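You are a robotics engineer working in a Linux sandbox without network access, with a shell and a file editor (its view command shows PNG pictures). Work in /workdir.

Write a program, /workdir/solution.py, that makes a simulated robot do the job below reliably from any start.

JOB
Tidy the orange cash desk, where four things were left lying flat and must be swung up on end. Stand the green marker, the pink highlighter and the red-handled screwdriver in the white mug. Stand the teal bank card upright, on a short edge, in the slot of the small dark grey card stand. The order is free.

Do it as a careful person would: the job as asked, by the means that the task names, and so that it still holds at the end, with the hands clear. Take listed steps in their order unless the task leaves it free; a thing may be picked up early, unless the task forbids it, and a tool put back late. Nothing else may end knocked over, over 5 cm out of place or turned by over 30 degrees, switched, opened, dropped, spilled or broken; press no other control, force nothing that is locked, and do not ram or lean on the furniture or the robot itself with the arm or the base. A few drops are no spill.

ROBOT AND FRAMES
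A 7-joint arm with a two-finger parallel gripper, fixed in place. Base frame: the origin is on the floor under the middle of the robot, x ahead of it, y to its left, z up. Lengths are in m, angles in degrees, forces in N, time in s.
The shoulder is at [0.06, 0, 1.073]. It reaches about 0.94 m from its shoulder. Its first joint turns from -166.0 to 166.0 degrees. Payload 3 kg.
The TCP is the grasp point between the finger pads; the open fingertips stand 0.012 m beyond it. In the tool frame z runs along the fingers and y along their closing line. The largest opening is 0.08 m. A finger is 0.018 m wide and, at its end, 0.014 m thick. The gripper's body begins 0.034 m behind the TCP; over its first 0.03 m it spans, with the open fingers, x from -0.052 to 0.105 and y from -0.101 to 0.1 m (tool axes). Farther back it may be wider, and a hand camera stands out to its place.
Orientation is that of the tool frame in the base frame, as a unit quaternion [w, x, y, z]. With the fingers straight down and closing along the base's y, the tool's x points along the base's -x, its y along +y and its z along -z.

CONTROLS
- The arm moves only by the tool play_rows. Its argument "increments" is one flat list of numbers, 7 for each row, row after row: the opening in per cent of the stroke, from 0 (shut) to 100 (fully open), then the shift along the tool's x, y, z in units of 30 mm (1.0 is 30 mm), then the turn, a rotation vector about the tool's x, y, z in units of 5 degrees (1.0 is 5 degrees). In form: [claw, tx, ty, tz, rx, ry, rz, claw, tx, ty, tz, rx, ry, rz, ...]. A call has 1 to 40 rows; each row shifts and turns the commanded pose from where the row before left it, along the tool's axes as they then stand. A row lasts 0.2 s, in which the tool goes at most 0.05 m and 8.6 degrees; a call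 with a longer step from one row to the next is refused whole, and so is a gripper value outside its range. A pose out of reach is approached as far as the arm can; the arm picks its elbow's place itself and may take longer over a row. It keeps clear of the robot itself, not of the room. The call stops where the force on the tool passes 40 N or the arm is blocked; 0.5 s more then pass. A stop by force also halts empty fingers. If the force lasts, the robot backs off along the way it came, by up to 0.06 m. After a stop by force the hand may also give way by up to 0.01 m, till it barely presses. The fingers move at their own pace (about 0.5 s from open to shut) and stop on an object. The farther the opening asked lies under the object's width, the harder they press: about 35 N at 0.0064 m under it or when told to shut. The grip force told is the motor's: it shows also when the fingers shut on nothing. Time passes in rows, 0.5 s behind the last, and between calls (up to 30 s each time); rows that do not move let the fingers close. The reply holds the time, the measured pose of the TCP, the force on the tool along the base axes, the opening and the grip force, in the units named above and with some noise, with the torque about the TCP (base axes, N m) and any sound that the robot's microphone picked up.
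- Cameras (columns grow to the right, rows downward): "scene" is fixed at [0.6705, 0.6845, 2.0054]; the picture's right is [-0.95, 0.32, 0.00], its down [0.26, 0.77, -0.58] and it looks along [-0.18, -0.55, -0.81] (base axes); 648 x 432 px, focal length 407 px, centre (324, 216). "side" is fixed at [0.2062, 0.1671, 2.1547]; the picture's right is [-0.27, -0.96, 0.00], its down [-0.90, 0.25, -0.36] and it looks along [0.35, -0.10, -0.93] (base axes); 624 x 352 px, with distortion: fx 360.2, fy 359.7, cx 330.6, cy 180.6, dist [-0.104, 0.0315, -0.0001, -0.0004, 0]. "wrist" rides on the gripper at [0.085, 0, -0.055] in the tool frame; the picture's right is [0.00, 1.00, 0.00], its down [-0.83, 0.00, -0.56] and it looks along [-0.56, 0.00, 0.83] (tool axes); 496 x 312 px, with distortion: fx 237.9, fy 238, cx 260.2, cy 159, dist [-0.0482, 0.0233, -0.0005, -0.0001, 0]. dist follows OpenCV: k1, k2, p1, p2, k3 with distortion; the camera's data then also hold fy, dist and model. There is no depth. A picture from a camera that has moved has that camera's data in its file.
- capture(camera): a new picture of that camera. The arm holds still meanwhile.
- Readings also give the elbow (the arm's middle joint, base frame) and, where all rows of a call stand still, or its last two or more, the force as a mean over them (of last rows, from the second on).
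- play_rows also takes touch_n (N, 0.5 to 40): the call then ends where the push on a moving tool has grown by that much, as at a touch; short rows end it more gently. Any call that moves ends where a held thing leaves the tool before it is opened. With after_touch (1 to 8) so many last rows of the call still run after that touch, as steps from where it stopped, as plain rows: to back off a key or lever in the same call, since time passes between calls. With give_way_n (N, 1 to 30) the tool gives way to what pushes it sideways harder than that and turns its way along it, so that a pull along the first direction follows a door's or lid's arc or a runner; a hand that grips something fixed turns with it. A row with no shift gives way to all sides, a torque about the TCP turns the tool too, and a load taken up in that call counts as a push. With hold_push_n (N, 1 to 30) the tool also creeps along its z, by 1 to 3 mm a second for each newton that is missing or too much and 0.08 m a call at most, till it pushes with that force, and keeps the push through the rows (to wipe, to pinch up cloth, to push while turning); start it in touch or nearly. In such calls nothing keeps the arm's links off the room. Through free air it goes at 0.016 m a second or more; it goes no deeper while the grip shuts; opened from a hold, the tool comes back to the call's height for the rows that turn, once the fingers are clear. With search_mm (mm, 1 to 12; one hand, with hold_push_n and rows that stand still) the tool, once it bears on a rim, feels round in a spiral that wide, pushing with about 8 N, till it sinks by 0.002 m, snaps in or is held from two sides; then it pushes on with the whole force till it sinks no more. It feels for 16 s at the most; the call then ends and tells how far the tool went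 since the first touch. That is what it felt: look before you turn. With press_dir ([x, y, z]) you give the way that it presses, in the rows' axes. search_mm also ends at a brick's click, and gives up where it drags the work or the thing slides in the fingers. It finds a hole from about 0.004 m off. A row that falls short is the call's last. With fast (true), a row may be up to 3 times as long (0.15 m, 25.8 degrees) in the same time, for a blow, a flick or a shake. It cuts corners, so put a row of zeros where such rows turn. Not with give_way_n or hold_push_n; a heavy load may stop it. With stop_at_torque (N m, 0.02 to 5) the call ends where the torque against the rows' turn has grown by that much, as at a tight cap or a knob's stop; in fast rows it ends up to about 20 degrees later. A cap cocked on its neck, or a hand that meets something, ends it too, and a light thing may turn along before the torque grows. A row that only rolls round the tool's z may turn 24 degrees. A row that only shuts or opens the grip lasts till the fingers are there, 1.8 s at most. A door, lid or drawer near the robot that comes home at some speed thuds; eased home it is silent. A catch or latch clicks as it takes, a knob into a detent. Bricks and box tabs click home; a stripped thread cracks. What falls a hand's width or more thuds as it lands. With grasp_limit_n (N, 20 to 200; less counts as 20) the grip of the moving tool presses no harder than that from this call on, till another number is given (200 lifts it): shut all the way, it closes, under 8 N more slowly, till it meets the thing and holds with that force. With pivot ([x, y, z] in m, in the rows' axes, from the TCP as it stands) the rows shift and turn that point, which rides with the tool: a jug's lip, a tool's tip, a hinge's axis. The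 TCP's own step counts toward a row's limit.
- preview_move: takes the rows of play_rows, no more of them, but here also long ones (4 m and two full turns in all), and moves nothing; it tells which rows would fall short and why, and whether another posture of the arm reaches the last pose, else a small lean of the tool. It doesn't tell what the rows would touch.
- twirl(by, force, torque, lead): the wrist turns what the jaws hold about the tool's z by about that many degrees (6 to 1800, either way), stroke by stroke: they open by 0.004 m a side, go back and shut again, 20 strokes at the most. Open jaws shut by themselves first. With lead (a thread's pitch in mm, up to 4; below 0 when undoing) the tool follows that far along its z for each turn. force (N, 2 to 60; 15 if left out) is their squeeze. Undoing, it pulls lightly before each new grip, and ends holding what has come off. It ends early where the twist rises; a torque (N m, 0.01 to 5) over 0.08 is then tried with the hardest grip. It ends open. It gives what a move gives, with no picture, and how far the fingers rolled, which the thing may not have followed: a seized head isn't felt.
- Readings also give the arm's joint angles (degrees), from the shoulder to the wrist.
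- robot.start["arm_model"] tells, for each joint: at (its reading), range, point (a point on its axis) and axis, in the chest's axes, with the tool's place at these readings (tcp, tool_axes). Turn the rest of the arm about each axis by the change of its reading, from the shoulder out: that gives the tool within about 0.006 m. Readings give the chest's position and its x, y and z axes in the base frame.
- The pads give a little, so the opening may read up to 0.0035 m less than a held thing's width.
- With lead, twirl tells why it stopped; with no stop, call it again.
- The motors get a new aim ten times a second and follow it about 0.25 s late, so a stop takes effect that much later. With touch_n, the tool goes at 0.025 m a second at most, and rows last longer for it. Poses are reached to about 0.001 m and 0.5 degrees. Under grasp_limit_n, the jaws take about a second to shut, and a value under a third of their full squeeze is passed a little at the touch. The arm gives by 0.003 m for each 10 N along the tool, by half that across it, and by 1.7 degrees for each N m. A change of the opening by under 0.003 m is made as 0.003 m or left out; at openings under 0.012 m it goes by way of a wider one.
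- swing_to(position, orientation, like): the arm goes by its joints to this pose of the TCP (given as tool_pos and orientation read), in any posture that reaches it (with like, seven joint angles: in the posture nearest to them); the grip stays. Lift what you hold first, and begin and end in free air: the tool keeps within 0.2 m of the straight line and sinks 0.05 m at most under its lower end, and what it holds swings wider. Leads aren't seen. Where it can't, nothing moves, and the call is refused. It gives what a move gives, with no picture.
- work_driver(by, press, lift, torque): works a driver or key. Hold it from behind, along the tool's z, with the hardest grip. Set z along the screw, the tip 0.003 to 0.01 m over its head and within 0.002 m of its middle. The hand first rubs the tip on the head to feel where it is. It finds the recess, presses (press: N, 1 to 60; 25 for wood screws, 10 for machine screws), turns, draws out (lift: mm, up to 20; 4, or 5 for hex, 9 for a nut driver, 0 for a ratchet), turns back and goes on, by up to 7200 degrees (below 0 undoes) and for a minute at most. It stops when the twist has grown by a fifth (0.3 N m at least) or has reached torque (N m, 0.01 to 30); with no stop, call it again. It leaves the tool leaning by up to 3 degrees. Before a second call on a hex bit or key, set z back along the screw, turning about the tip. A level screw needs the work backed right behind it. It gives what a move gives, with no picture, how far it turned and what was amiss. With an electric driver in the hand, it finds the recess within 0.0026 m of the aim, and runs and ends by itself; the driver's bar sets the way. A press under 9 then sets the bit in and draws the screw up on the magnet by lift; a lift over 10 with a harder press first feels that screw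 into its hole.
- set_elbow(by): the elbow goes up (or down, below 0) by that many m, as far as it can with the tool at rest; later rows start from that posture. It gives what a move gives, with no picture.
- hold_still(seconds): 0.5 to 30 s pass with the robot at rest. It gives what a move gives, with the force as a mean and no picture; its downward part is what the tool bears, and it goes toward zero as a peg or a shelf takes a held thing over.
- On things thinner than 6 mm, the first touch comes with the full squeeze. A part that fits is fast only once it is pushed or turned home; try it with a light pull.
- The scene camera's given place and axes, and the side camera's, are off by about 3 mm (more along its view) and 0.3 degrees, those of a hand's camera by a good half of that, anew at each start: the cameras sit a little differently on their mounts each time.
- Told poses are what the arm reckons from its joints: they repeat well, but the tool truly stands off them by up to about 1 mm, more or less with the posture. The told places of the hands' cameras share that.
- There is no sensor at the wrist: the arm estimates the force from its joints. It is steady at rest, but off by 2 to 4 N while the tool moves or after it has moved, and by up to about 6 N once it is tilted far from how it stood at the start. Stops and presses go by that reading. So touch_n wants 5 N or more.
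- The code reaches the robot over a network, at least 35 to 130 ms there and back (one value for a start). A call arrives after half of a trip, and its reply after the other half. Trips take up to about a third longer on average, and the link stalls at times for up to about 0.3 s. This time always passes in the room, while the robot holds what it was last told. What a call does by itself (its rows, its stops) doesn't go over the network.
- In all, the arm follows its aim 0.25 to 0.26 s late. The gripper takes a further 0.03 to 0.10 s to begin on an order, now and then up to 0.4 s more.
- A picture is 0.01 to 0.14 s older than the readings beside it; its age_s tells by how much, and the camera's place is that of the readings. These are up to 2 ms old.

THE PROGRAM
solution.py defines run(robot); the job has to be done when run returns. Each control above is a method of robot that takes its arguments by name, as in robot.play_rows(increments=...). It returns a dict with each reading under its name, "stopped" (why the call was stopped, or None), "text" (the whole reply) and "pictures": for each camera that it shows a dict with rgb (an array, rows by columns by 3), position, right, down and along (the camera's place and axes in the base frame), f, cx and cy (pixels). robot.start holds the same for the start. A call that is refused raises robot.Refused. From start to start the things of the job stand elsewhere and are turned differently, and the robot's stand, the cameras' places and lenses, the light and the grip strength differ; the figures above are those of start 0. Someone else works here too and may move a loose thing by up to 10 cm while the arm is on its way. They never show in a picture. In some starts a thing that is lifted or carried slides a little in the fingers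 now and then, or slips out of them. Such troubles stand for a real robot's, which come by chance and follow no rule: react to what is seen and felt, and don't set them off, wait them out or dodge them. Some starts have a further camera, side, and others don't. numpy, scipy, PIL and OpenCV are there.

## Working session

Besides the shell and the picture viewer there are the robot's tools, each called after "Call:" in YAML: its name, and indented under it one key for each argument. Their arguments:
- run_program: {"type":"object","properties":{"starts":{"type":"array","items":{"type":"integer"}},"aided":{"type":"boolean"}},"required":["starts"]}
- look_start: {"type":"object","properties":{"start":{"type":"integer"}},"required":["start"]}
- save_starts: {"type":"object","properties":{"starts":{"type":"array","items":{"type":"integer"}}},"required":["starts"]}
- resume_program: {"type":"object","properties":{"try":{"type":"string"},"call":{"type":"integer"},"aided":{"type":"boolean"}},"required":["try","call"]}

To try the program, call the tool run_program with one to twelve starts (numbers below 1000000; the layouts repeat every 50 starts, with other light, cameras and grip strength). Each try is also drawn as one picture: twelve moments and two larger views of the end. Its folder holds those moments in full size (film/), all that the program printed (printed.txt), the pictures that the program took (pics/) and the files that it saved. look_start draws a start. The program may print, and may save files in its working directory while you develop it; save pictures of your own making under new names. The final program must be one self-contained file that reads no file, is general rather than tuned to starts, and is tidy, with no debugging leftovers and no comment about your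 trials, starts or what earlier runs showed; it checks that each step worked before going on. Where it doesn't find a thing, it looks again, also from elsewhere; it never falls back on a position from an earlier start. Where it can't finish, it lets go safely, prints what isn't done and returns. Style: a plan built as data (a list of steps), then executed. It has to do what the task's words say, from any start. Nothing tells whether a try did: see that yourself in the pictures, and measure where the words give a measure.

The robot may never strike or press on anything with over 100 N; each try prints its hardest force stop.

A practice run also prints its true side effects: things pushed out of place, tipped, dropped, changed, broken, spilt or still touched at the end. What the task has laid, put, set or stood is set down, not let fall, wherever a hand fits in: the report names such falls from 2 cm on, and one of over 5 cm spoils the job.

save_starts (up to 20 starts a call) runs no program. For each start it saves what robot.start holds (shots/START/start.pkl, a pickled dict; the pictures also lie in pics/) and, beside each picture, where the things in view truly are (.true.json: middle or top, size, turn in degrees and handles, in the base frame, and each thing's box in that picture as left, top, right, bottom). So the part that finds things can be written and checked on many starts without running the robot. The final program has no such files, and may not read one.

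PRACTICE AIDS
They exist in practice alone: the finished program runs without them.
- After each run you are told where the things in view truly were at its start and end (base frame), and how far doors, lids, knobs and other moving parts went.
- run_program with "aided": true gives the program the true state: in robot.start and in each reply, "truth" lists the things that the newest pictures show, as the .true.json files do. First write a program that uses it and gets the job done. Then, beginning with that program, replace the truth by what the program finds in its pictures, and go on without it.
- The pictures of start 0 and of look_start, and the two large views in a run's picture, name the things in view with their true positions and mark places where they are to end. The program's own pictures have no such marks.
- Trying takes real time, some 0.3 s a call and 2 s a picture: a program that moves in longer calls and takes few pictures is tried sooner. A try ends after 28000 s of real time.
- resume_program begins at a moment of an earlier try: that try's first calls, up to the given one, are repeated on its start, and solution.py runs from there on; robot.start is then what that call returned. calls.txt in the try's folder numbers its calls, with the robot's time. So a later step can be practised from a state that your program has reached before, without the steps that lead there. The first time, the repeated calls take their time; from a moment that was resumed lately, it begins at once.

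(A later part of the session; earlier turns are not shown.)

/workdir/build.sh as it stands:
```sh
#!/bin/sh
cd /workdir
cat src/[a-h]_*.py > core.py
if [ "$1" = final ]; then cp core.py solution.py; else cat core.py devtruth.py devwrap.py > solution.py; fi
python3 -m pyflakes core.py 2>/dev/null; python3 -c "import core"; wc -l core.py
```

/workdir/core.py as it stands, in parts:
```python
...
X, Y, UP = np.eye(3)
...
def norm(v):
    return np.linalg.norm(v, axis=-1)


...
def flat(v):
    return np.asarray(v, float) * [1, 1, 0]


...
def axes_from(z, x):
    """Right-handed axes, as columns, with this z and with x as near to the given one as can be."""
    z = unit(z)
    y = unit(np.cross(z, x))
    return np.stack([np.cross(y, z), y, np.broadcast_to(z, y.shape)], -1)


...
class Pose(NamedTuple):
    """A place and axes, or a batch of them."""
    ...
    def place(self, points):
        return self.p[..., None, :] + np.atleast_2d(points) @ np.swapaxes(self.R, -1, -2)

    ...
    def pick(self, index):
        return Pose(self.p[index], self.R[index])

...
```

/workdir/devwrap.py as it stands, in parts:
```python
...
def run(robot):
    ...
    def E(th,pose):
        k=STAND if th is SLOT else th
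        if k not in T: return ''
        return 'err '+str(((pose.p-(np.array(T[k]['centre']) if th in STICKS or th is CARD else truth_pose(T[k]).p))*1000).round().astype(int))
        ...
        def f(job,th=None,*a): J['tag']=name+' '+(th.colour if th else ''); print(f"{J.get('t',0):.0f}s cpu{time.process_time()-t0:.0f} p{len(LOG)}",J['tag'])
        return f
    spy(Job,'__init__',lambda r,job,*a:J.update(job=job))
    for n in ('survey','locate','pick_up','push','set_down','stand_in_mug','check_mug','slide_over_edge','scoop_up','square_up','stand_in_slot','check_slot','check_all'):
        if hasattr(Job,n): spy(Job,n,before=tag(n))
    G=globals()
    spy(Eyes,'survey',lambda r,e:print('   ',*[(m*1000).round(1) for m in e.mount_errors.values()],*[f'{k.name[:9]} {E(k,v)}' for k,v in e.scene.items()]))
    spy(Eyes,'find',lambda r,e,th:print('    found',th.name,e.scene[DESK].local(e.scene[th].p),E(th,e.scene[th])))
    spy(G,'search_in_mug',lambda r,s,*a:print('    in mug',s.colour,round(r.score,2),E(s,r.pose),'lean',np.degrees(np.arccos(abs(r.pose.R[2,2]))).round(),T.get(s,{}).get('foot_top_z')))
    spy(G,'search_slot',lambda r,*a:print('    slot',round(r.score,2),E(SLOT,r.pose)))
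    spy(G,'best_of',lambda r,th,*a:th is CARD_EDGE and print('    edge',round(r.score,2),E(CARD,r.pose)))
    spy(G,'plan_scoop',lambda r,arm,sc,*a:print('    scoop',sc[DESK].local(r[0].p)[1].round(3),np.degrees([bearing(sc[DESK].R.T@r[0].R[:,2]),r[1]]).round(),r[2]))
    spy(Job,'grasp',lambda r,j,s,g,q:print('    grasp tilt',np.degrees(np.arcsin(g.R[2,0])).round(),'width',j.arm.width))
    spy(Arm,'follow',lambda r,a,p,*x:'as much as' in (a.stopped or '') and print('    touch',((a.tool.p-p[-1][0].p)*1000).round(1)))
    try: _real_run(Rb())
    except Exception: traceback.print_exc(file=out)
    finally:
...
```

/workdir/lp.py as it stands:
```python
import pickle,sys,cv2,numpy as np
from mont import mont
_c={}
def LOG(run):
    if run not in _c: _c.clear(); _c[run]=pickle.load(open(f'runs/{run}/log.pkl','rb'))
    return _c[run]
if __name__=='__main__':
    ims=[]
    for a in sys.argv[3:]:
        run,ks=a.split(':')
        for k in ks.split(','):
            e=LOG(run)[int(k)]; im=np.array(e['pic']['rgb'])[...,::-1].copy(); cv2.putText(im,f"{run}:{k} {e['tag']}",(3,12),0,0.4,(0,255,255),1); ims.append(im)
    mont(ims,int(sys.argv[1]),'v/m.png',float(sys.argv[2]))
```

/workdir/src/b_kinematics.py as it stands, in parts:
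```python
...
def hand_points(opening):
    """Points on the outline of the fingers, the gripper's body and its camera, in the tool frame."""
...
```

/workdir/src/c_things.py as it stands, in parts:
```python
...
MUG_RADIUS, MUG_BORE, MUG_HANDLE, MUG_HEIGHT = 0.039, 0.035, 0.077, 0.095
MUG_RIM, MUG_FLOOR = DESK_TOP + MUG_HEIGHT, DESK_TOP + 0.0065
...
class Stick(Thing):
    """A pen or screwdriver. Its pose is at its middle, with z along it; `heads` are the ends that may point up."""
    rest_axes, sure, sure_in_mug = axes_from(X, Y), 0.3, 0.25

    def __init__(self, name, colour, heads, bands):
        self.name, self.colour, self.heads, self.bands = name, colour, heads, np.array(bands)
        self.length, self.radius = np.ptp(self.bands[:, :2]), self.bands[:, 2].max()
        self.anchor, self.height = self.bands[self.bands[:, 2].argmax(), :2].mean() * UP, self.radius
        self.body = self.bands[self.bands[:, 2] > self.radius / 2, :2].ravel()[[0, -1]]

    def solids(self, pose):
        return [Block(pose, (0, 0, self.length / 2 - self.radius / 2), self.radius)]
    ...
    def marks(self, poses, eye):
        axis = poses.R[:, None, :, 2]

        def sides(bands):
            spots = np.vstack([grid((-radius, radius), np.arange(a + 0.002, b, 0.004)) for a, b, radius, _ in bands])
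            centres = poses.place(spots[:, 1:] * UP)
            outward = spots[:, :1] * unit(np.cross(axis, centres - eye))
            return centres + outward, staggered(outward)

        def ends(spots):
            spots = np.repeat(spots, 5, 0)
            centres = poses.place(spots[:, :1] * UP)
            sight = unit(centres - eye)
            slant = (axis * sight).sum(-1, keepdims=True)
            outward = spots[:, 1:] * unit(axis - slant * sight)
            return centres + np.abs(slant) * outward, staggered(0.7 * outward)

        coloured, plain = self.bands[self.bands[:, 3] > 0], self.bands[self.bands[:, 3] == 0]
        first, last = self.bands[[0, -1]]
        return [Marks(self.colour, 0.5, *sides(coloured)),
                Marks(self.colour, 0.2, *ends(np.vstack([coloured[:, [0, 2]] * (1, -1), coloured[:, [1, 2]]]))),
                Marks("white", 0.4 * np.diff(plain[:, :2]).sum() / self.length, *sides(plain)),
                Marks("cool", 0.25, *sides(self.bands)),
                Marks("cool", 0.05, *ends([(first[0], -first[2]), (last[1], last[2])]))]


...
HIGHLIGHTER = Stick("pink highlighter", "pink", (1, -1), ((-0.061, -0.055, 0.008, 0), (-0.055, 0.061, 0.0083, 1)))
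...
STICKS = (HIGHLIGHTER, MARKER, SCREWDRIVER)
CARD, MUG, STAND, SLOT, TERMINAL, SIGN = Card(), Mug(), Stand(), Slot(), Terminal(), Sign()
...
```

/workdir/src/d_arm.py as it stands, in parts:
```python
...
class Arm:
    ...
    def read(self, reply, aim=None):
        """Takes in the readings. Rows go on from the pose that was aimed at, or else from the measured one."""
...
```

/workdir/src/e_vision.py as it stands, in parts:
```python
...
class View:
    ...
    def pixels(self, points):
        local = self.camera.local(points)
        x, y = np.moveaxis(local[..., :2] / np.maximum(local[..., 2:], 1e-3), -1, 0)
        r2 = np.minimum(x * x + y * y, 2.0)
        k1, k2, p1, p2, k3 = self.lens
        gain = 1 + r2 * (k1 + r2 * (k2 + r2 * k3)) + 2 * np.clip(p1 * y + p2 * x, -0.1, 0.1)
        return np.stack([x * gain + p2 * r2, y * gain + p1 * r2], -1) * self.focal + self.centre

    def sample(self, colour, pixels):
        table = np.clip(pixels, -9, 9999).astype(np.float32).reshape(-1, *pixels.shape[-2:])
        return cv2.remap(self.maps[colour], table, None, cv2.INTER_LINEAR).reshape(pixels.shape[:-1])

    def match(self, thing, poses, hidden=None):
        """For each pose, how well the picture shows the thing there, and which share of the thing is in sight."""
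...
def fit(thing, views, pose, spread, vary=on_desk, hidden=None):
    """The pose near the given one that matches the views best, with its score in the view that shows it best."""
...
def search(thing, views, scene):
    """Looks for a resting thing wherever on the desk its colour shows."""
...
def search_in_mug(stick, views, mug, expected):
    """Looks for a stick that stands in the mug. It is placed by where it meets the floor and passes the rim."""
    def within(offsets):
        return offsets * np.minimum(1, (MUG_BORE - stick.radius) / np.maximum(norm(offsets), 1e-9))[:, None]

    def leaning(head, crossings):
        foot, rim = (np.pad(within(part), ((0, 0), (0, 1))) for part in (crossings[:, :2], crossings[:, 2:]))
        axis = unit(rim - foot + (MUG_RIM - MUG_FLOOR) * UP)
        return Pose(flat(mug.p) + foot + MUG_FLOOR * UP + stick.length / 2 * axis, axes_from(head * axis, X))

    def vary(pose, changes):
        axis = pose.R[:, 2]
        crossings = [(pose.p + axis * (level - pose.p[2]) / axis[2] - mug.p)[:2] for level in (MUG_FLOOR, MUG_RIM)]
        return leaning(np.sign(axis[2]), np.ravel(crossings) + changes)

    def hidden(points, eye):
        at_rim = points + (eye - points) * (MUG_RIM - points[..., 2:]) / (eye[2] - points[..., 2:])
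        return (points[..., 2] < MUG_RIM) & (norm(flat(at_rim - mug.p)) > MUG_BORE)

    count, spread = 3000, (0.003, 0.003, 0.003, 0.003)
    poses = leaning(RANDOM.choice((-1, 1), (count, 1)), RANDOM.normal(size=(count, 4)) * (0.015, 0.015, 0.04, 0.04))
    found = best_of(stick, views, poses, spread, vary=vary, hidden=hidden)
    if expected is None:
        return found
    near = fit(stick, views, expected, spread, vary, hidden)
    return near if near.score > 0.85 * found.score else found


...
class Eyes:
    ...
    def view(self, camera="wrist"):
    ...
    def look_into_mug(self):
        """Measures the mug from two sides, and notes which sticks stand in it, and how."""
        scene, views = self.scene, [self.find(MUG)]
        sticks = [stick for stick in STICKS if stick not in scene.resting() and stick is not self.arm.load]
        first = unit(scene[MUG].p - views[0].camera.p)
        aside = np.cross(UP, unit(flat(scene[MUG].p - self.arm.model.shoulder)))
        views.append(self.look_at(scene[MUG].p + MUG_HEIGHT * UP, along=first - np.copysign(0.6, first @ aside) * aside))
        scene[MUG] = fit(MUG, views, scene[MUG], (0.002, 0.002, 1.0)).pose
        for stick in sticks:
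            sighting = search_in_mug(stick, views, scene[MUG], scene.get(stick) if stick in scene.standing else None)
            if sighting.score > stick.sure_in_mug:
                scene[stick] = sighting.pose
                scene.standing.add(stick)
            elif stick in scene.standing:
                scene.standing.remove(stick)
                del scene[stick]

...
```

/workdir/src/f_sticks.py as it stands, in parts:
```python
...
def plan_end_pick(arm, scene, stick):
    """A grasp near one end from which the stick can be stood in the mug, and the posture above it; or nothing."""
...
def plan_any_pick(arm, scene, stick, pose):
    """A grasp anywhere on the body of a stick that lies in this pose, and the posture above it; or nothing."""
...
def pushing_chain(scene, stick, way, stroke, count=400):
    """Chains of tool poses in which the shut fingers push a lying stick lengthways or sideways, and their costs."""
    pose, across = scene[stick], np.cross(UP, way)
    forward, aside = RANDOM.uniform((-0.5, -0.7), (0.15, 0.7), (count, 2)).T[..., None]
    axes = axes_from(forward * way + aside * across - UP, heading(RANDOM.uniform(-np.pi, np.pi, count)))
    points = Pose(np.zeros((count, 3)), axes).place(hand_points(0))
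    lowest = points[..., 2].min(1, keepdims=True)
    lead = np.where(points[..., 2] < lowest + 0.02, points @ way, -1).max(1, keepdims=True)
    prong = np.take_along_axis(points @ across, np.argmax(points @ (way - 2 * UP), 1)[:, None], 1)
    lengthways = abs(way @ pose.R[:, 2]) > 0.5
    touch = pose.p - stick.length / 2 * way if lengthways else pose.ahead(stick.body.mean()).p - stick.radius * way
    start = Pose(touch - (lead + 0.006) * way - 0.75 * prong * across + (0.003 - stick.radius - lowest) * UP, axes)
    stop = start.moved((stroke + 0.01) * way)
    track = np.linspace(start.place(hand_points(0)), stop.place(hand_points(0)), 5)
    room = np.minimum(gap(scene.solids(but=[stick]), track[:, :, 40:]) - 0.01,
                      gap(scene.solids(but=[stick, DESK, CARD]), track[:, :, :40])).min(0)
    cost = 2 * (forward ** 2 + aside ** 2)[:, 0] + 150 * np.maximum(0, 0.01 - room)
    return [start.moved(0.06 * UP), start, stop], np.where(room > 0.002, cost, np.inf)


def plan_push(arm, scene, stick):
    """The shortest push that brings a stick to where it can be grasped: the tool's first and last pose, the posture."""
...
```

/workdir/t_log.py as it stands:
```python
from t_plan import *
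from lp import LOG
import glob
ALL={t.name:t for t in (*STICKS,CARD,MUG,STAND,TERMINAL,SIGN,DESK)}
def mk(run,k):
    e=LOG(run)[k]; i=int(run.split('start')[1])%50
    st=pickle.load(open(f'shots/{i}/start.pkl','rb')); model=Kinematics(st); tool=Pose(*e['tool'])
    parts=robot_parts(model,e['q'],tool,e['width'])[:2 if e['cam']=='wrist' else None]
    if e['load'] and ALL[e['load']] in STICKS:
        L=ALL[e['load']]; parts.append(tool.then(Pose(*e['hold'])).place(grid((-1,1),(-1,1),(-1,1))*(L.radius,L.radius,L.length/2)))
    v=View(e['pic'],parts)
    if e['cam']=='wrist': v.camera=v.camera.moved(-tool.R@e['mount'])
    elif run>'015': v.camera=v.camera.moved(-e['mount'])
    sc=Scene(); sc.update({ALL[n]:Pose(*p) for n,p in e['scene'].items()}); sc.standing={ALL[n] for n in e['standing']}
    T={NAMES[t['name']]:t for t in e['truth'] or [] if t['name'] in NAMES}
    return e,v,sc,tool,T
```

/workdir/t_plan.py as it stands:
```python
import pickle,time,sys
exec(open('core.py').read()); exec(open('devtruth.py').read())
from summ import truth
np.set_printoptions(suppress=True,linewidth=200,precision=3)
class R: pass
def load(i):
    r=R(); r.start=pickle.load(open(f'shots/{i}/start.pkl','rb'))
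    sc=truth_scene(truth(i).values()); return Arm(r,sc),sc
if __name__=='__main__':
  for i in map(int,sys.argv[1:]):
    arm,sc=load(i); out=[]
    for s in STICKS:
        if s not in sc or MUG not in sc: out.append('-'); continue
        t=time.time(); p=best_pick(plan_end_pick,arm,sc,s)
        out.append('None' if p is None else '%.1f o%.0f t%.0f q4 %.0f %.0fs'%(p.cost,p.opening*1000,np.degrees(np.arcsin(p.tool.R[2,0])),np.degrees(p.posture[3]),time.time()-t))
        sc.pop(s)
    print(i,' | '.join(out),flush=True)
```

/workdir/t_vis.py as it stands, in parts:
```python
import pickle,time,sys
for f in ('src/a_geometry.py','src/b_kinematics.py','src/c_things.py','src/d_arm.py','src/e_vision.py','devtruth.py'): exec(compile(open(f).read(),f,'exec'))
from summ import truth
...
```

```bash
cd /workdir && cat > t_inmug2.py <<'EOF'
from t_log import *
rows=[]
for d in sys.argv[2:]:
    run=d[5:]; L=LOG(run)
    for k in range(1,len(L)):
        if L[k]['tag'].startswith('check_') and 'slot' not in L[k]['tag'] and L[k-1]['tag']==L[k]['tag'] and L[k-1]['cam']=='wrist' and L[k]['cam']=='wrist':
            _,v0,_,_,T0=mk(run,k-1); e,v,sc,tool,T=mk(run,k); T={**T0,**T}
            mug=sc[MUG]
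            def hidden(points, eye):
                at_rim = points + (eye - points) * (MUG_RIM - points[..., 2:]) / (eye[2] - points[..., 2:])
                return (points[..., 2] < MUG_RIM) & (norm(flat(at_rim - mug.p)) > MUG_BORE)
            for s in STICKS:
                f=search_in_mug(s,[v0,v],mug,None)
                pts=f.pose.place(np.concatenate([np.arange(a+0.002,b,0.003) for a,b,r,c in s.bands if c])[:,None]*UP)
                tint=[(w.sample(s.colour,w.pixels(pts))*~hidden(pts,w.camera.p)).sum()*3 for w in (v0,v)]
                ly=search(s,[v0,v],sc)
                tot=lambda p,h:[float(w.match(s,p.pick(None),h)[0][0]) for w in (v0,v)]
                rows.append((run,k,s.colour,s in sc.standing,f.score,tint,tot(f.pose,hidden),tot(ly.pose,None),ly.score))
pickle.dump(rows,open(sys.argv[1],'wb'))
EOF
(timeout 560 python3 t_inmug2.py v/a.pkl runs/014_start[1-6] &) ; timeout 560 python3 t_inmug2.py v/b.pkl runs/015_start* ; sleep 5; python3 - <<'EOF'
import pickle,numpy as np
rows=pickle.load(open('/workdir/v/a.pkl','rb'))+pickle.load(open('/workdir/v/b.pkl','rb'))
f=lambda r:print(r[:3],round(r[4],2),np.round(r[5]),np.round(r[6],2),np.round(r[7],2),round(r[8],2))
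for c in ('pink','green','red'):
    print(c,'pos lowest score'); [f(r) for r in sorted([r for r in rows if r[2]==c and r[3]],key=lambda r:r[4])[:3]]
    print(c,'pos lowest tint'); [f(r) for r in sorted([r for r in rows if r[2]==c and r[3]],key=lambda r:sum(r[5]))[:3]]
    print(c,'pos highest lying'); [f(r) for r in sorted([r for r in rows if r[2]==c and r[3]],key=lambda r:-r[8])[:3]]
    print(c,'neg'); [f(r) for r in sorted([r for r in rows if r[2]==c and not r[3]],key=lambda r:-r[4])[:4]]
EOF
```

```text
Traceback (most recent call last):
  File "<stdin>", line 2, in <module>
FileNotFoundError: [Errno 2] No such file or directory: '/workdir/v/a.pkl'
```

```bash
cd /workdir && sleep 45; ls v/*.pkl; cat > t_im3.py <<'EOF'
import pickle,numpy as np
rows=pickle.load(open('/workdir/v/a.pkl','rb'))+pickle.load(open('/workdir/v/b.pkl','rb'))
f=lambda r:print(r[:3],round(r[4],2),np.round(r[5]),np.round(r[6],2),np.round(r[7],2),round(r[8],2))
for c in ('pink','green','red'):
    print(c,'pos lowest score'); [f(r) for r in sorted([r for r in rows if r[2]==c and r[3]],key=lambda r:r[4])[:3]]
    print(c,'pos lowest tint'); [f(r) for r in sorted([r for r in rows if r[2]==c and r[3]],key=lambda r:sum(r[5]))[:3]]
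    print(c,'pos highest lying'); [f(r) for r in sorted([r for r in rows if r[2]==c and r[3]],key=lambda r:-r[8])[:3]]
    print(c,'neg'); [f(r) for r in sorted([r for r in rows if r[2]==c and not r[3]],key=lambda r:-r[4])[:4]]
EOF
python3 t_im3.py
```

```text
v/a.pkl
v/b.pkl
v/cal.pkl
pink pos lowest score
('015_start11', 103, 'pink') 0.27 [47. 53.] [0.26 0.27] [0.04 0.26] 0.25
('015_start9', 83, 'pink') 0.35 [53. 66.] [0.25 0.33] [0.26 0.  ] 0.26
('014_start1', 60, 'pink') 0.36 [62. 59.] [0.19 0.22] [0.04 0.21] 0.21
pink pos lowest tint
('014_start1', 42, 'pink') 0.39 [40. 38.] [0.24 0.25] [0.05 0.24] 0.24
('015_start11', 103, 'pink') 0.27 [47. 53.] [0.26 0.27] [0.04 0.26] 0.25
('015_start9', 59, 'pink') 0.41 [69. 37.] [0.27 0.33] [0.08 0.26] 0.25
pink pos highest lying
('015_start10', 60, 'pink') 0.61 [114.  73.] [0.62 0.41] [0.   0.49] 0.48
('014_start4', 28, 'pink') 0.59 [113. 110.] [0.6  0.58] [0.01 0.44] 0.43
('015_start10', 24, 'pink') 0.64 [99. 99.] [0.54 0.52] [-0.    0.43] 0.42
pink neg
('015_start6', 140, 'pink') 0.29 [4. 0.] [0.29 0.04] [0.49 0.52] 0.51
('015_start6', 78, 'pink') 0.25 [ 0. 15.] [-0.02  0.19] [0.47 0.13] 0.62
('015_start6', 98, 'pink') 0.24 [3. 0.] [0.24 0.07] [0.23 0.41] 0.59
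('015_start6', 62, 'pink') 0.11 [0. 0.] [0.11 0.06] [0.49 0.26] 0.48
green pos lowest score
('015_start10', 44, 'green') 0.34 [ 6. 31.] [0.31 0.39] [0.28 0.11] 0.23
('014_start5', 61, 'green') 0.34 [19. 22.] [0.22 0.38] [0.29 0.15] 0.23
('014_start4', 38, 'green') 0.36 [ 1. 45.] [0.44 0.36] [0.02 0.4 ] 0.32
green pos lowest tint
('015_start10', 60, 'green') 0.55 [3. 6.] [0.2  0.25] [-0.01  0.43] 0.35
('015_start11', 103, 'green') 0.5 [ 2. 20.] [0.31 0.46] [-0.04  0.39] 0.32
('014_start5', 35, 'green') 0.41 [ 6. 20.] [0.32 0.41] [0.33 0.2 ] 0.27
green pos highest lying
('015_start6', 78, 'green') 0.56 [45. 45.] [0.48 0.6 ] [0.03 0.49] 0.39
('014_start2', 55, 'green') 0.59 [45. 45.] [0.61 0.47] [0.49 0.06] 0.39
('015_start9', 43, 'green') 0.53 [45. 45.] [0.37 0.57] [0.03 0.45] 0.36
green neg
('014_start2', 19, 'green') 0.28 [0. 0.] [0.2  0.24] [0.37 0.94] 0.76
('015_start10', 24, 'green') 0.24 [0. 0.] [0.19 0.23] [0. 0.] 0.0
('015_start12', 24, 'green') 0.23 [0. 0.] [0.24 0.22] [0.28 0.75] 0.69
('014_start5', 21, 'green') 0.21 [0. 0.] [0.19 0.16] [0. 0.] 0.0
red pos lowest score
('015_start11', 64, 'red') 0.33 [19. 66.] [0.28 0.3 ] [0.04 0.38] 0.33
('014_start3', 42, 'red') 0.34 [57. 57.] [0.4  0.39] [0.28 0.1 ] 0.24
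('014_start6', 90, 'red') 0.35 [58. 32.] [0.42 0.33] [0.01 0.34] 0.29
red pos lowest tint
('015_start5', 57, 'red') 0.45 [ 0. 67.] [0.02 0.52] [0.07 0.24] 0.21
('015_start11', 103, 'red') 0.36 [ 0. 74.] [0.05 0.43] [0.   0.35] 0.3
('014_start2', 55, 'red') 0.48 [ 0. 76.] [0.12 0.55] [0.01 0.46] 0.39
red pos highest lying
('015_start6', 140, 'red') 0.48 [64. 73.] [0.42 0.57] [0.01 0.6 ] 0.51
('015_start6', 78, 'red') 0.56 [77. 66.] [0.66 0.25] [0.57 0.  ] 0.49
('015_start6', 98, 'red') 0.55 [66. 72.] [0.48 0.65] [-0.01  0.56] 0.47
red neg
('015_start5', 41, 'red') 0.18 [0. 0.] [0.18 0.02] [0. 0.] 0.0
('015_start6', 62, 'red') 0.16 [0. 0.] [0.19 0.09] [0.9  0.75] 0.76
('014_start1', 32, 'red') 0.15 [0. 0.] [0.03 0.18] [0. 0.] 0.0
('014_start4', 38, 'red') 0.15 [0. 0.] [0.17 0.07] [0.49 0.56] 0.8
```

```bash
cd /workdir && python3 - <<'EOF'
import re
p='src/f_sticks.py'; s=open(p).read()
s=s.replace("""    points = Pose(np.zeros((count, 3)), axes).place(hand_points(0))
    lowest""","""    points = Pose(np.zeros((count, 3)), axes).place(hand_points(0)[:40])
    lowest""")
open(p,'w').write(s)
p='src/e_vision.py'; s=open(p).read()
s=s.replace('''    """Looks for a stick that stands in the mug. It is placed by where it meets the floor and passes the rim."""''','''    """The pose of a stick that stands in the mug, or nothing. It is placed by where it meets floor and rim."""''')
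s=s.replace("""    if expected is None:
        return found
    near = fit(stick, views, expected, spread, vary, hidden)
    return near if near.score > 0.85 * found.score else found
""","""    if expected is not None:
        near = fit(stick, views, expected, spread, vary, hidden)
        found = near if near.score > 0.85 * found.score else found
    step = 0.001
    spots = found.pose.place(np.outer(np.hstack([np.arange(a, b, step) for a, b in stick.coloured[:, :2]]), UP))
    tinted = step * sum(view.sample(stick.colour, view.pixels(spots)) @ ~hidden(spots, view.camera.p) for view in views)
    return found.pose if found.score > stick.sure_in_mug and tinted > np.diff(stick.coloured[:, :2]).min() / 3 else None
""")
s=s.replace("""            sighting = search_in_mug(stick, views, scene[MUG], scene.get(stick) if stick in scene.standing else None)
            if sighting.score > stick.sure_in_mug:
                scene[stick] = sighting.pose
""","""            pose = search_in_mug(stick, views, scene[MUG], scene.get(stick) if stick in scene.standing else None)
            if pose:
                scene[stick] = pose
""")
open(p,'w').write(s)
p='src/c_things.py'; s=open(p).read()
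s=s.replace("axes_from(X, Y), 0.3, 0.25","axes_from(X, Y), 0.3, 0.22")
s=s.replace("""        self.body = self.bands[self.bands[:, 2] > self.radius / 2, :2].ravel()[[0, -1]]
""","""        self.body = self.bands[self.bands[:, 2] > self.radius / 2, :2].ravel()[[0, -1]]
        self.coloured, self.plain = self.bands[self.bands[:, 3] > 0], self.bands[self.bands[:, 3] == 0]
""")
s=s.replace("""        coloured, plain = self.bands[self.bands[:, 3] > 0], self.bands[self.bands[:, 3] == 0]
        first, last = self.bands[[0, -1]]
""","""        coloured, plain, (first, last) = self.coloured, self.plain, self.bands[[0, -1]]
""")
open(p,'w').write(s)
p='devwrap.py'; s=open(p).read()
s=s.replace("""print('    in mug',s.colour,round(r.score,2),E(s,r.pose),'lean',np.degrees(np.arccos(abs(r.pose.R[2,2]))).round(),T.get(s,{}).get('foot_top_z')))""","""print('    in mug',s.colour,E(s,r),'lean',np.degrees(np.arccos(abs(r.R[2,2]))).round(),T.get(s,{}).get('foot_top_z')) if r else print('   NOT in mug',s.colour,T.get(s,{}).get('foot_top_z')))""")
open(p,'w').write(s)
EOF
./build.sh; cat > t_p6.py <<'EOF'
from t_plan import *
arm,sc=load(6); s=HIGHLIGHTER
print(sc[s].p,sc[s].R[:,2],sc[MUG].p,sc[MUG].R[:,0])
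print(plan_end_pick(arm,sc,s),plan_any_pick(arm,sc,s,sc[s]))
for _ in range(2):
    t=time.time(); a,b,q=plan_push(arm,sc,s); print(a.p,b.p,a.R[:,2],a.R[:,1],np.degrees(q),time.time()-t)
EOF
python3 t_p6.py
```

```text
1626 core.py
[0.721 0.429 1.118] [-0.454  0.891  0.   ] [0.742 0.267 1.11 ] [0.122 0.993 0.   ]
None None
[0.755 0.446 1.131] [0.701 0.419 1.131] [ 0.368  0.247 -0.897] [0.41  0.822 0.395] [33.934 41.408 -2.672 48.69   2.736 63.655 60.811] 3.082704544067383
[0.754 0.448 1.131] [0.701 0.42  1.131] [ 0.434  0.105 -0.895] [0.409 0.862 0.3  ] [ 20.808  47.045  31.587  42.853 -35.468  71.027  71.94 ] 3.3235766887664795
```

Call:
run_program:
  starts: [6,13,14,15,16,17,18,19]
  aided: true

```text
start 6: the program ran to its end; ended at 467 s after 285 calls; force stops 1, the hardest at 40 N; side effects: none; picture: runs/017_start6/film.png
truly, at the start (base frame, m): marker pen middle [0.504, 0.28, 1.119], turned -2.0 degrees; mug middle [0.744, 0.285, 1.157], turned 83.0 degrees; highlighter middle [0.721, 0.429, 1.118], turned 117.0 degrees; cross screwdriver middle [0.659, 0.195, 1.117], turned -90.0 degrees; bank card middle [0.487, 0.435, 1.11], turned -90.0 degrees; payment card stand first well top [0.55, -0.055, 1.122], turned -90.0 degrees; card terminal enter key middle [0.497, 0.069, 1.153], slid to -0.0 (shut 0.0, open 0.003); payment card stand middle [0.55, -0.055, 1.131], turned -90.0 degrees; card terminal nine key middle [0.523, 0.069, 1.153], slid to -0.0 (shut 0.0, open 0.003); card terminal zero key middle [0.497, 0.095, 1.153], slid to -0.0 (shut 0.0, open 0.003); card terminal six key middle [0.549, 0.069, 1.153], slid to -0.0 (shut 0.0, open 0.003); card terminal eight key middle [0.523, 0.095, 1.153], slid to -0.0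 (shut 0.0, open 0.003); card terminal clear key middle [0.497, 0.121, 1.153], slid to -0.0 (shut 0.0, open 0.003); card terminal five key middle [0.549, 0.095, 1.153], slid to -0.0 (shut 0.0, open 0.003); card terminal three key middle [0.575, 0.069, 1.153], slid to -0.0 (shut 0.0, open 0.003); card terminal seven key middle [0.523, 0.121, 1.153], slid to -0.0 (shut 0.0, open 0.003)
truly, at the end (base frame, m): marker pen middle [0.745, 0.244, 1.185], turned 101.0 degrees; mug middle [0.744, 0.285, 1.157], turned 83.0 degrees; highlighter middle [0.76, 0.268, 1.177], turned -34.0 degrees; cross screwdriver middle [0.734, 0.265, 1.176], turned 69.0 degrees; bank card middle [0.549, -0.055, 1.165], turned 90.0 degrees; payment card stand first well top [0.55, -0.056, 1.122], turned -90.0 degrees; card terminal one key middle [0.575, 0.121, 1.153], slid to -0.0 (shut 0.0, open 0.003); card terminal four key middle [0.549, 0.121, 1.153], slid to -0.0 (shut 0.0, open 0.003); card terminal seven key middle [0.523, 0.121, 1.153], slid to -0.0 (shut 0.0, open 0.003); card terminal two key middle [0.575, 0.095, 1.153], slid to -0.0 (shut 0.0, open 0.003); card terminal five key middle [0.549, 0.095, 1.153], slid to -0.0 (shut 0.0, open 0.003); card terminal clear key middle [0.497, 0.121, 1.153], slid to -0.0 (shut 0.0, open 0.003); card terminal middle [0.58, 0.095, 1.141], turned -90.0 degrees; card terminal eight key middle [0.523, 0.095, 1.153], slid to -0.0 (shut 0.0, open 0.003); card terminal three key middle [0.575, 0.069, 1.153], slid to -0.0 (shut 0.0, open 0.003); card terminal zero key middle [0.497, 0.095, 1.153], slid to -0.0 (shut 0.0, open 0.003)
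truly, parts that move: card terminal enter key slides from 0 (shut) to 3 (open) mm: -0 at the start, -0 to -0 on the way, -0 at the end; card terminal nine key slides from 0 (shut) to 3 (open) mm: -0 at the start, -0 to -0 on the way, -0 at the end; card terminal zero key slides from 0 (shut) to 3 (open) mm: -0 at the start, -0 to -0 on the way, -0 at the end; card terminal six key slides from 0 (shut) to 3 (open) mm: -0 at the start, -0 to -0 on the way, -0 at the end; card terminal eight key slides from 0 (shut) to 3 (open) mm: -0 at the start, -0 to -0 on the way, -0 at the end; card terminal clear key slides from 0 (shut) to 3 (open) mm: -0 at the start, -0 to -0 on the way, -0 at the end; card terminal five key slides from 0 (shut) to 3 (open) mm: -0 at the start, -0 to -0 on the way, -0 at the end; card terminal three key slides from 0 (shut) to 3 (open) mm: -0 at the start, -0 to -0 on the way, -0 at the end

start 13: the program ran to its end; ended at 428 s after 262 calls; force stops 0; side effects: none; picture: runs/017_start13/film.png
truly, at the start (base frame, m): marker pen middle [0.519, 0.25, 1.119], turned 100.0 degrees; mug middle [0.548, 0.401, 1.157], turned 127.0 degrees; highlighter middle [0.74, 0.383, 1.118], turned -125.0 degrees; cross screwdriver middle [0.609, 0.145, 1.117], turned -90.0 degrees; bank card middle [0.437, 0.385, 1.11], turned -90.0 degrees; payment card stand first well top [0.5, -0.105, 1.122], turned -90.0 degrees
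truly, at the end (base frame, m): marker pen middle [0.566, 0.375, 1.184], turned 72.0 degrees; mug middle [0.548, 0.401, 1.157], turned 127.0 degrees; highlighter middle [0.557, 0.408, 1.178], turned 119.0 degrees; cross screwdriver middle [0.537, 0.373, 1.188], turned 93.0 degrees; bank card middle [0.498, -0.103, 1.165], turned 90.0 degrees; payment card stand first well top [0.5, -0.103, 1.122], turned -90.0 degrees; card terminal one key middle [0.525, 0.071, 1.153], slid to -0.0 (shut 0.0, open 0.003); card terminal four key middle [0.499, 0.071, 1.153], slid to -0.0 (shut 0.0, open 0.003); card terminal seven key middle [0.473, 0.071, 1.153], slid to -0.0 (shut 0.0, open 0.003); card terminal two key middle [0.525, 0.045, 1.153], slid to -0.0 (shut 0.0, open 0.003); card terminal five key middle [0.499, 0.045, 1.153], slid to -0.0 (shut 0.0, open 0.003); card terminal clear key middle [0.447, 0.071, 1.153], slid to -0.0 (shut 0.0, open 0.003); card terminal middle [0.53, 0.045, 1.141], turned -90.0 degrees; card terminal eight key middle [0.473, 0.045, 1.153], slid to -0.0 (shut 0.0, open 0.003); card terminal three key middle [0.525, 0.019, 1.153], slid to -0.0 (shut 0.0, open 0.003); card terminal zero key middle [0.447, 0.045, 1.153], slid to -0.0 (shut 0.0, open 0.003)
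truly, parts that move: card terminal clear key slides from 0 (shut) to 3 (open) mm: -0 at the start, -0 to -0 on the way, -0 at the end; card terminal seven key slides from 0 (shut) to 3 (open) mm: -0 at the start, -0 to -0 on the way, -0 at the end; card terminal four key slides from 0 (shut) to 3 (open) mm: -0 at the start, -0 to -0 on the way, -0 at the end; card terminal zero key slides from 0 (shut) to 3 (open) mm: -0 at the start, -0 to -0 on the way, -0 at the end; card terminal one key slides from 0 (shut) to 3 (open) mm: -0 at the start, -0 to -0 on the way, -0 at the end; card terminal eight key slides from 0 (shut) to 3 (open) mm: -0 at the start, -0 to -0 on the way, -0 at the end; card terminal five key slides from 0 (shut) to 3 (open) mm: -0 at the start, -0 to -0 on the way, -0 at the end; card terminal enter key slides from 0 (shut) to 3 (open) mm: -0 at the start, -0 to -0 on the way, -0 at the end

start 14: the program ran to its end; ended at 447 s after 284 calls; force stops 0; side effects: none; picture: runs/017_start14/film.png
truly, at the start (base frame, m): marker pen middle [0.509, 0.332, 1.119], turned 163.0 degrees; mug middle [0.549, 0.501, 1.157], turned -156.0 degrees; highlighter middle [0.701, 0.122, 1.118], turned -110.0 degrees; cross screwdriver middle [0.559, 0.095, 1.117], turned -90.0 degrees; bank card middle [0.387, 0.335, 1.11], turned -90.0 degrees; payment card stand first well top [0.45, -0.155, 1.122], turned -90.0 degrees
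truly, at the end (base frame, m): marker pen middle [0.582, 0.493, 1.184], turned -59.0 degrees; mug middle [0.549, 0.501, 1.157], turned -156.0 degrees; highlighter middle [0.559, 0.53, 1.178], turned 114.0 degrees; cross screwdriver middle [0.545, 0.494, 1.187], turned 136.0 degrees; bank card middle [0.451, -0.154, 1.165], turned 90.0 degrees; payment card stand first well top [0.45, -0.155, 1.122], turned -90.0 degrees
truly, parts that move: card terminal clear key slides from 0 (shut) to 3 (open) mm: -0 at the start, -0 to -0 on the way, -0 at the end; card terminal seven key slides from 0 (shut) to 3 (open) mm: -0 at the start, -0 to -0 on the way, -0 at the end; card terminal zero key slides from 0 (shut) to 3 (open) mm: -0 at the start, -0 to -0 on the way, -0 at the end; card terminal four key slides from 0 (shut) to 3 (open) mm: -0 at the start, -0 to -0 on the way, -0 at the end; card terminal one key slides from 0 (shut) to 3 (open) mm: -0 at the start, -0 to -0 on the way, -0 at the end; card terminal eight key slides from 0 (shut) to 3 (open) mm: -0 at the start, -0 to -0 on the way, -0 at the end; card terminal five key slides from 0 (shut) to 3 (open) mm: -0 at the start, -0 to -0 on the way, -0 at the end; card terminal enter key slides from 0 (shut) to 3 (open) mm: -0 at the start, -0 to -0 on the way, -0 at the end

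start 15: the program ran to its end; ended at 375 s after 218 calls; force stops 0; side effects: none; picture: runs/017_start15/film.png
truly, at the start (base frame, m): marker pen middle [0.485, -0.173, 1.119], turned 132.0 degrees; mug middle [0.831, -0.304, 1.157], turned 140.0 degrees; highlighter middle [0.57, -0.444, 1.118], turned -147.0 degrees; cross screwdriver middle [0.462, -0.328, 1.117], turned -135.0 degrees; bank card middle [0.511, -0.037, 1.11], turned -135.0 degrees; payment card stand first well top [0.209, -0.428, 1.122], turned -135.0 degrees; card terminal clear key middle [0.296, -0.266, 1.153], slid to -0.0 (shut 0.0, open 0.003); card terminal seven key middle [0.314, -0.284, 1.153], slid to -0.0 (shut 0.0, open 0.003); card terminal four key middle [0.332, -0.303, 1.153], slid to -0.0 (shut 0.0, open 0.003); card terminal zero key middle [0.277, -0.284, 1.153], slid to -0.0 (shut 0.0, open 0.003); card terminal one key middle [0.351, -0.321, 1.153], slid to -0.0 (shut 0.0, open 0.003); card terminal eight key middle [0.296, -0.303, 1.153], slid to -0.0 (shut 0.0, open 0.003); card terminal five key middle [0.314, -0.321, 1.153], slid to -0.0 (shut 0.0, open 0.003); card terminal two key middle [0.332, -0.339, 1.153], slid to -0.0 (shut 0.0, open 0.003); card terminal enter key middle [0.259, -0.303, 1.153], slid to -0.0 (shut 0.0, open 0.003); card terminal nine key middle [0.277, -0.321, 1.153], slid to -0.0 (shut 0.0, open 0.003)
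truly, at the end (base frame, m): marker pen middle [0.855, -0.296, 1.184], turned -104.0 degrees; mug middle [0.831, -0.304, 1.157], turned 140.0 degrees; highlighter middle [0.837, -0.337, 1.178], turned 39.0 degrees; cross screwdriver middle [0.823, -0.307, 1.187], turned 31.0 degrees; bank card middle [0.209, -0.43, 1.165], turned 45.0 degrees; payment card stand first well top [0.207, -0.429, 1.122], turned -135.0 degrees; card terminal one key middle [0.351, -0.321, 1.153], slid to -0.0 (shut 0.0, open 0.003); card terminal four key middle [0.332, -0.303, 1.153], slid to -0.0 (shut 0.0, open 0.003)
truly, parts that move: card terminal clear key slides from 0 (shut) to 3 (open) mm: -0 at the start, -0 to -0 on the way, -0 at the end; card terminal seven key slides from 0 (shut) to 3 (open) mm: -0 at the start, -0 to -0 on the way, -0 at the end; card terminal four key slides from 0 (shut) to 3 (open) mm: -0 at the start, -0 to -0 on the way, -0 at the end; card terminal zero key slides from 0 (shut) to 3 (open) mm: -0 at the start, -0 to -0 on the way, -0 at the end; card terminal one key slides from 0 (shut) to 3 (open) mm: -0 at the start, -0 to -0 on the way, -0 at the end; card terminal eight key slides from 0 (shut) to 3 (open) mm: -0 at the start, -0 to -0 on the way, -0 at the end; card terminal five key slides from 0 (shut) to 3 (open) mm: -0 at the start, -0 to -0 on the way, -0 at the end; card terminal two key slides from 0 (shut) to 3 (open) mm: -0 at the start, -0 to -0 on the way, -0 at the end

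start 16: the program ran to its end; ended at 367 s after 213 calls; force stops 1, the hardest at 40 N; side effects: none; picture: runs/017_start16/film.png
truly, at the start (base frame, m): marker pen middle [0.513, 0.277, 1.119], turned 110.0 degrees; mug middle [0.805, 0.392, 1.157], turned -41.0 degrees; highlighter middle [0.814, 0.204, 1.118], turned -104.0 degrees; cross screwdriver middle [0.609, 0.145, 1.117], turned -90.0 degrees; bank card middle [0.437, 0.385, 1.11], turned -90.0 degrees; payment card stand first well top [0.5, -0.105, 1.122], turned -90.0 degrees; card terminal clear key middle [0.447, 0.071, 1.153], slid to -0.0 (shut 0.0, open 0.003); card terminal seven key middle [0.473, 0.071, 1.153], slid to -0.0 (shut 0.0, open 0.003); card terminal zero key middle [0.447, 0.045, 1.153], slid to -0.0 (shut 0.0, open 0.003)
truly, at the end (base frame, m): marker pen middle [0.797, 0.382, 1.184], turned -84.0 degrees; mug middle [0.805, 0.392, 1.157], turned -41.0 degrees; highlighter middle [0.784, 0.424, 1.178], turned 135.0 degrees; cross screwdriver middle [0.77, 0.407, 1.186], turned 149.0 degrees; payment card stand first well top [0.5, -0.108, 1.122], turned -90.0 degrees; card terminal one key middle [0.525, 0.071, 1.153], slid to -0.0 (shut 0.0, open 0.003); card terminal four key middle [0.499, 0.071, 1.153], slid to -0.0 (shut 0.0, open 0.003); card terminal two key middle [0.525, 0.045, 1.153], slid to -0.0 (shut 0.0, open 0.003); card terminal middle [0.53, 0.045, 1.141], turned -90.0 degrees; card terminal five key middle [0.499, 0.045, 1.153], slid to -0.0 (shut 0.0, open 0.003); card terminal seven key middle [0.473, 0.071, 1.153], slid to -0.0 (shut 0.0, open 0.003); card terminal three key middle [0.525, 0.019, 1.153], slid to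 -0.0 (shut 0.0, open 0.003); card terminal eight key middle [0.473, 0.045, 1.153], slid to -0.0 (shut 0.0, open 0.003); card terminal six key middle [0.499, 0.019, 1.153], slid to -0.0 (shut 0.0, open 0.003); card terminal clear key middle [0.447, 0.071, 1.153], slid to -0.0 (shut 0.0, open 0.003); cash desk upper drawer middle [0.812, 0.265, 0.926], slid to 0.0 (shut 0.0, open 0.328)
truly, parts that move: card terminal clear key slides from 0 (shut) to 3 (open) mm: -0 at the start, -0 to -0 on the way, -0 at the end; card terminal seven key slides from 0 (shut) to 3 (open) mm: -0 at the start, -0 to -0 on the way, -0 at the end; card terminal zero key slides from 0 (shut) to 3 (open) mm: -0 at the start, -0 to -0 on the way, -0 at the end; card terminal four key slides from 0 (shut) to 3 (open) mm: -0 at the start, -0 to -0 on the way, -0 at the end; card terminal eight key slides from 0 (shut) to 3 (open) mm: -0 at the start, -0 to -0 on the way, -0 at the end; card terminal one key slides from 0 (shut) to 3 (open) mm: -0 at the start, -0 to -0 on the way, -0 at the end; card terminal enter key slides from 0 (shut) to 3 (open) mm: -0 at the start, -0 to -0 on the way, -0 at the end; card terminal five key slides from 0 (shut) to 3 (open) mm: -0 at the start, -0 to -0 on the way, -0 at the end

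start 17: the program ran to its end; ended at 613 s after 335 calls; force stops 0; side effects: none; picture: runs/017_start17/film.png
truly, at the start (base frame, m): marker pen middle [0.449, 0.297, 1.119], turned -22.0 degrees; mug middle [0.658, 0.276, 1.157], turned 32.0 degrees; highlighter middle [0.825, 0.198, 1.118], turned -101.0 degrees; cross screwdriver middle [0.609, 0.145, 1.117], turned -90.0 degrees; bank card middle [0.437, 0.385, 1.11], turned -90.0 degrees; payment card stand first well top [0.5, -0.105, 1.122], turned -90.0 degrees; card terminal clear key middle [0.447, 0.071, 1.153], slid to -0.0 (shut 0.0, open 0.003); card terminal seven key middle [0.473, 0.071, 1.153], slid to -0.0 (shut 0.0, open 0.003); card terminal zero key middle [0.447, 0.045, 1.153], slid to -0.0 (shut 0.0, open 0.003); card terminal four key middle [0.499, 0.071, 1.153], slid to -0.0 (shut 0.0, open 0.003); card terminal eight key middle [0.473, 0.045, 1.153], slid to -0.0 (shut 0.0, open 0.003); card terminal enter key middle [0.447, 0.019, 1.153], slid to -0.0 (shut 0.0, open 0.003); card terminal five key middle [0.499, 0.045, 1.153], slid to -0.0 (shut 0.0, open 0.003); card terminal one key middle [0.525, 0.071, 1.153], slid to -0.0 (shut 0.0, open 0.003); card terminal nine key middle [0.473, 0.019, 1.153], slid to -0.0 (shut 0.0, open 0.003); card terminal two key middle [0.525, 0.045, 1.153], slid to -0.0 (shut 0.0, open 0.003)
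truly, at the end (base frame, m): marker pen middle [0.64, 0.291, 1.185], turned -84.0 degrees; mug middle [0.658, 0.276, 1.157], turned 32.0 degrees; highlighter middle [0.661, 0.256, 1.178], turned -25.0 degrees; cross screwdriver middle [0.529, 0.126, 1.117], turned 91.0 degrees; bank card middle [0.499, -0.106, 1.165], turned 90.0 degrees; payment card stand first well top [0.5, -0.107, 1.122], turned -90.0 degrees; card terminal one key middle [0.525, 0.071, 1.153], slid to -0.0 (shut 0.0, open 0.003); card terminal two key middle [0.525, 0.045, 1.153], slid to -0.0 (shut 0.0, open 0.003); card terminal four key middle [0.499, 0.071, 1.153], slid to -0.0 (shut 0.0, open 0.003); card terminal five key middle [0.499, 0.045, 1.153], slid to -0.0 (shut 0.0, open 0.003); card terminal three key middle [0.525, 0.019, 1.153], slid to -0.0 (shut 0.0, open 0.003); card terminal seven key middle [0.473, 0.071, 1.153], slid to -0.0 (shut 0.0, open 0.003); card terminal middle [0.53, 0.045, 1.141], turned -90.0 degrees; card terminal six key middle [0.499, 0.019, 1.153], slid to -0.0 (shut 0.0, open 0.003); card terminal eight key middle [0.473, 0.045, 1.153], slid to -0.0 (shut 0.0, open 0.003); card terminal clear key middle [0.447, 0.071, 1.153], slid to -0.0 (shut 0.0, open 0.003)
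truly, parts that move: card terminal clear key slides from 0 (shut) to 3 (open) mm: -0 at the start, -0 to -0 on the way, -0 at the end; card terminal seven key slides from 0 (shut) to 3 (open) mm: -0 at the start, -0 to -0 on the way, -0 at the end; card terminal zero key slides from 0 (shut) to 3 (open) mm: -0 at the start, -0 to -0 on the way, -0 at the end; card terminal four key slides from 0 (shut) to 3 (open) mm: -0 at the start, -0 to -0 on the way, -0 at the end; card terminal eight key slides from 0 (shut) to 3 (open) mm: -0 at the start, -0 to -0 on the way, -0 at the end; card terminal enter key slides from 0 (shut) to 3 (open) mm: -0 at the start, -0 to -0 on the way, -0 at the end; card terminal five key slides from 0 (shut) to 3 (open) mm: -0 at the start, -0 to -0 on the way, -0 at the end; card terminal one key slides from 0 (shut) to 3 (open) mm: -0 at the start, -0 to -0 on the way, -0 at the end

start 18: the program ran to its end; ended at 382 s after 236 calls; force stops 0; side effects: none; picture: runs/017_start18/film.png
truly, at the start (base frame, m): marker pen middle [0.659, 0.251, 1.119], turned 177.0 degrees; mug middle [0.622, 0.499, 1.157], turned 103.0 degrees; highlighter middle [0.711, 0.148, 1.118], turned -147.0 degrees; cross screwdriver middle [0.559, 0.145, 1.117], turned -90.0 degrees; bank card middle [0.387, 0.385, 1.11], turned -90.0 degrees; payment card stand first well top [0.45, -0.105, 1.122], turned -90.0 degrees; card terminal clear key middle [0.397, 0.071, 1.153], slid to -0.0 (shut 0.0, open 0.003); card terminal seven key middle [0.423, 0.071, 1.153], slid to -0.0 (shut 0.0, open 0.003); card terminal zero key middle [0.397, 0.045, 1.153], slid to -0.0 (shut 0.0, open 0.003); card terminal four key middle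 [0.449, 0.071, 1.153], slid to -0.0 (shut 0.0, open 0.003); card terminal eight key middle [0.423, 0.045, 1.153], slid to -0.0 (shut 0.0, open 0.003); card terminal one key middle [0.475, 0.071, 1.153], slid to -0.0 (shut 0.0, open 0.003); card terminal enter key middle [0.397, 0.019, 1.153], slid to -0.0 (shut 0.0, open 0.003); card terminal five key middle [0.449, 0.045, 1.153], slid to -0.0 (shut 0.0, open 0.003); card terminal nine key middle [0.423, 0.019, 1.153], slid to -0.0 (shut 0.0, open 0.003); card terminal two key middle [0.475, 0.045, 1.153], slid to -0.0 (shut 0.0, open 0.003)
truly, at the end (base frame, m): marker pen middle [0.643, 0.469, 1.185], turned -45.0 degrees; mug middle [0.622, 0.499, 1.157], turned 103.0 degrees; highlighter middle [0.618, 0.502, 1.178], turned -67.0 degrees; cross screwdriver middle [0.604, 0.468, 1.188], turned 144.0 degrees; bank card middle [0.449, -0.107, 1.165], turned 90.0 degrees; payment card stand first well top [0.45, -0.108, 1.122], turned -90.0 degrees; card terminal one key middle [0.475, 0.071, 1.153], slid to -0.0 (shut 0.0, open 0.003)
truly, parts that move: card terminal clear key slides from 0 (shut) to 3 (open) mm: -0 at the start, -0 to -0 on the way, -0 at the end; card terminal seven key slides from 0 (shut) to 3 (open) mm: -0 at the start, -0 to -0 on the way, -0 at the end; card terminal zero key slides from 0 (shut) to 3 (open) mm: -0 at the start, -0 to -0 on the way, -0 at the end; card terminal four key slides from 0 (shut) to 3 (open) mm: -0 at the start, -0 to -0 on the way, -0 at the end; card terminal eight key slides from 0 (shut) to 3 (open) mm: -0 at the start, -0 to -0 on the way, -0 at the end; card terminal one key slides from 0 (shut) to 3 (open) mm: -0 at the start, -0 to -0 on the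 way, -0 at the end; card terminal enter key slides from 0 (shut) to 3 (open) mm: -0 at the start, -0 to -0 on the way, -0 at the end; card terminal five key slides from 0 (shut) to 3 (open) mm: -0 at the start, -0 to -0 on the way, -0 at the end

start 19: the program ran to its end; ended at 331 s after 201 calls; force stops 0; side effects: none; picture: runs/017_start19/film.png
truly, at the start (base frame, m): marker pen middle [0.463, 0.28, 1.119], turned -74.0 degrees; mug middle [0.499, 0.563, 1.157], turned -88.0 degrees; highlighter middle [0.698, 0.398, 1.118], turned -118.0 degrees; cross screwdriver middle [0.609, 0.195, 1.117], turned -90.0 degrees; bank card middle [0.437, 0.435, 1.11], turned -90.0 degrees; payment card stand first well top [0.5, -0.055, 1.122], turned -90.0 degrees; card terminal clear key middle [0.447, 0.121, 1.153], slid to -0.0 (shut 0.0, open 0.003); card terminal zero key middle [0.447, 0.095, 1.153], slid to -0.0 (shut 0.0, open 0.003); card terminal seven key middle [0.473, 0.121, 1.153], slid to -0.0 (shut 0.0, open 0.003); card terminal enter key middle [0.447, 0.069, 1.153], slid to -0.0 (shut 0.0, open 0.003); card terminal eight key middle [0.473, 0.095, 1.153], slid to -0.0 (shut 0.0, open 0.003)
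truly, at the end (base frame, m): marker pen middle [0.519, 0.575, 1.185], turned 166.0 degrees; mug middle [0.499, 0.563, 1.157], turned -88.0 degrees; highlighter middle [0.486, 0.599, 1.178], turned 123.0 degrees; cross screwdriver middle [0.475, 0.574, 1.187], turned 129.0 degrees; bank card middle [0.499, -0.054, 1.165], turned 90.0 degrees; payment card stand first well top [0.5, -0.053, 1.122], turned -90.0 degrees; card terminal four key middle [0.499, 0.121, 1.153], slid to -0.0 (shut 0.0, open 0.003); card terminal one key middle [0.525, 0.121, 1.153], slid to -0.0 (shut 0.0, open 0.003); card terminal seven key middle [0.473, 0.121, 1.153], slid to -0.0 (shut 0.0, open 0.003); card terminal clear key middle [0.447, 0.121, 1.153], slid to -0.0 (shut 0.0, open 0.003)
truly, parts that move: card terminal clear key slides from 0 (shut) to 3 (open) mm: -0 at the start, -0 to -0 on the way, -0 at the end; card terminal zero key slides from 0 (shut) to 3 (open) mm: -0 at the start, -0 to -0 on the way, -0 at the end; card terminal seven key slides from 0 (shut) to 3 (open) mm: -0 at the start, -0 to -0 on the way, -0 at the end; card terminal enter key slides from 0 (shut) to 3 (open) mm: -0 at the start, -0 to -0 on the way, -0 at the end; card terminal eight key slides from 0 (shut) to 3 (open) mm: -0 at the start, -0 to -0 on the way, -0 at the end; card terminal four key slides from 0 (shut) to 3 (open) mm: -0 at the start, -0 to -0 on the way, -0 at the end; card terminal five key slides from 0 (shut) to 3 (open) mm: -0 at the start, -0 to -0 on the way, -0 at the end; card terminal one key slides from 0 (shut) to 3 (open) mm: -0 at the start, -0 to -0 on the way, -0 at the end
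```

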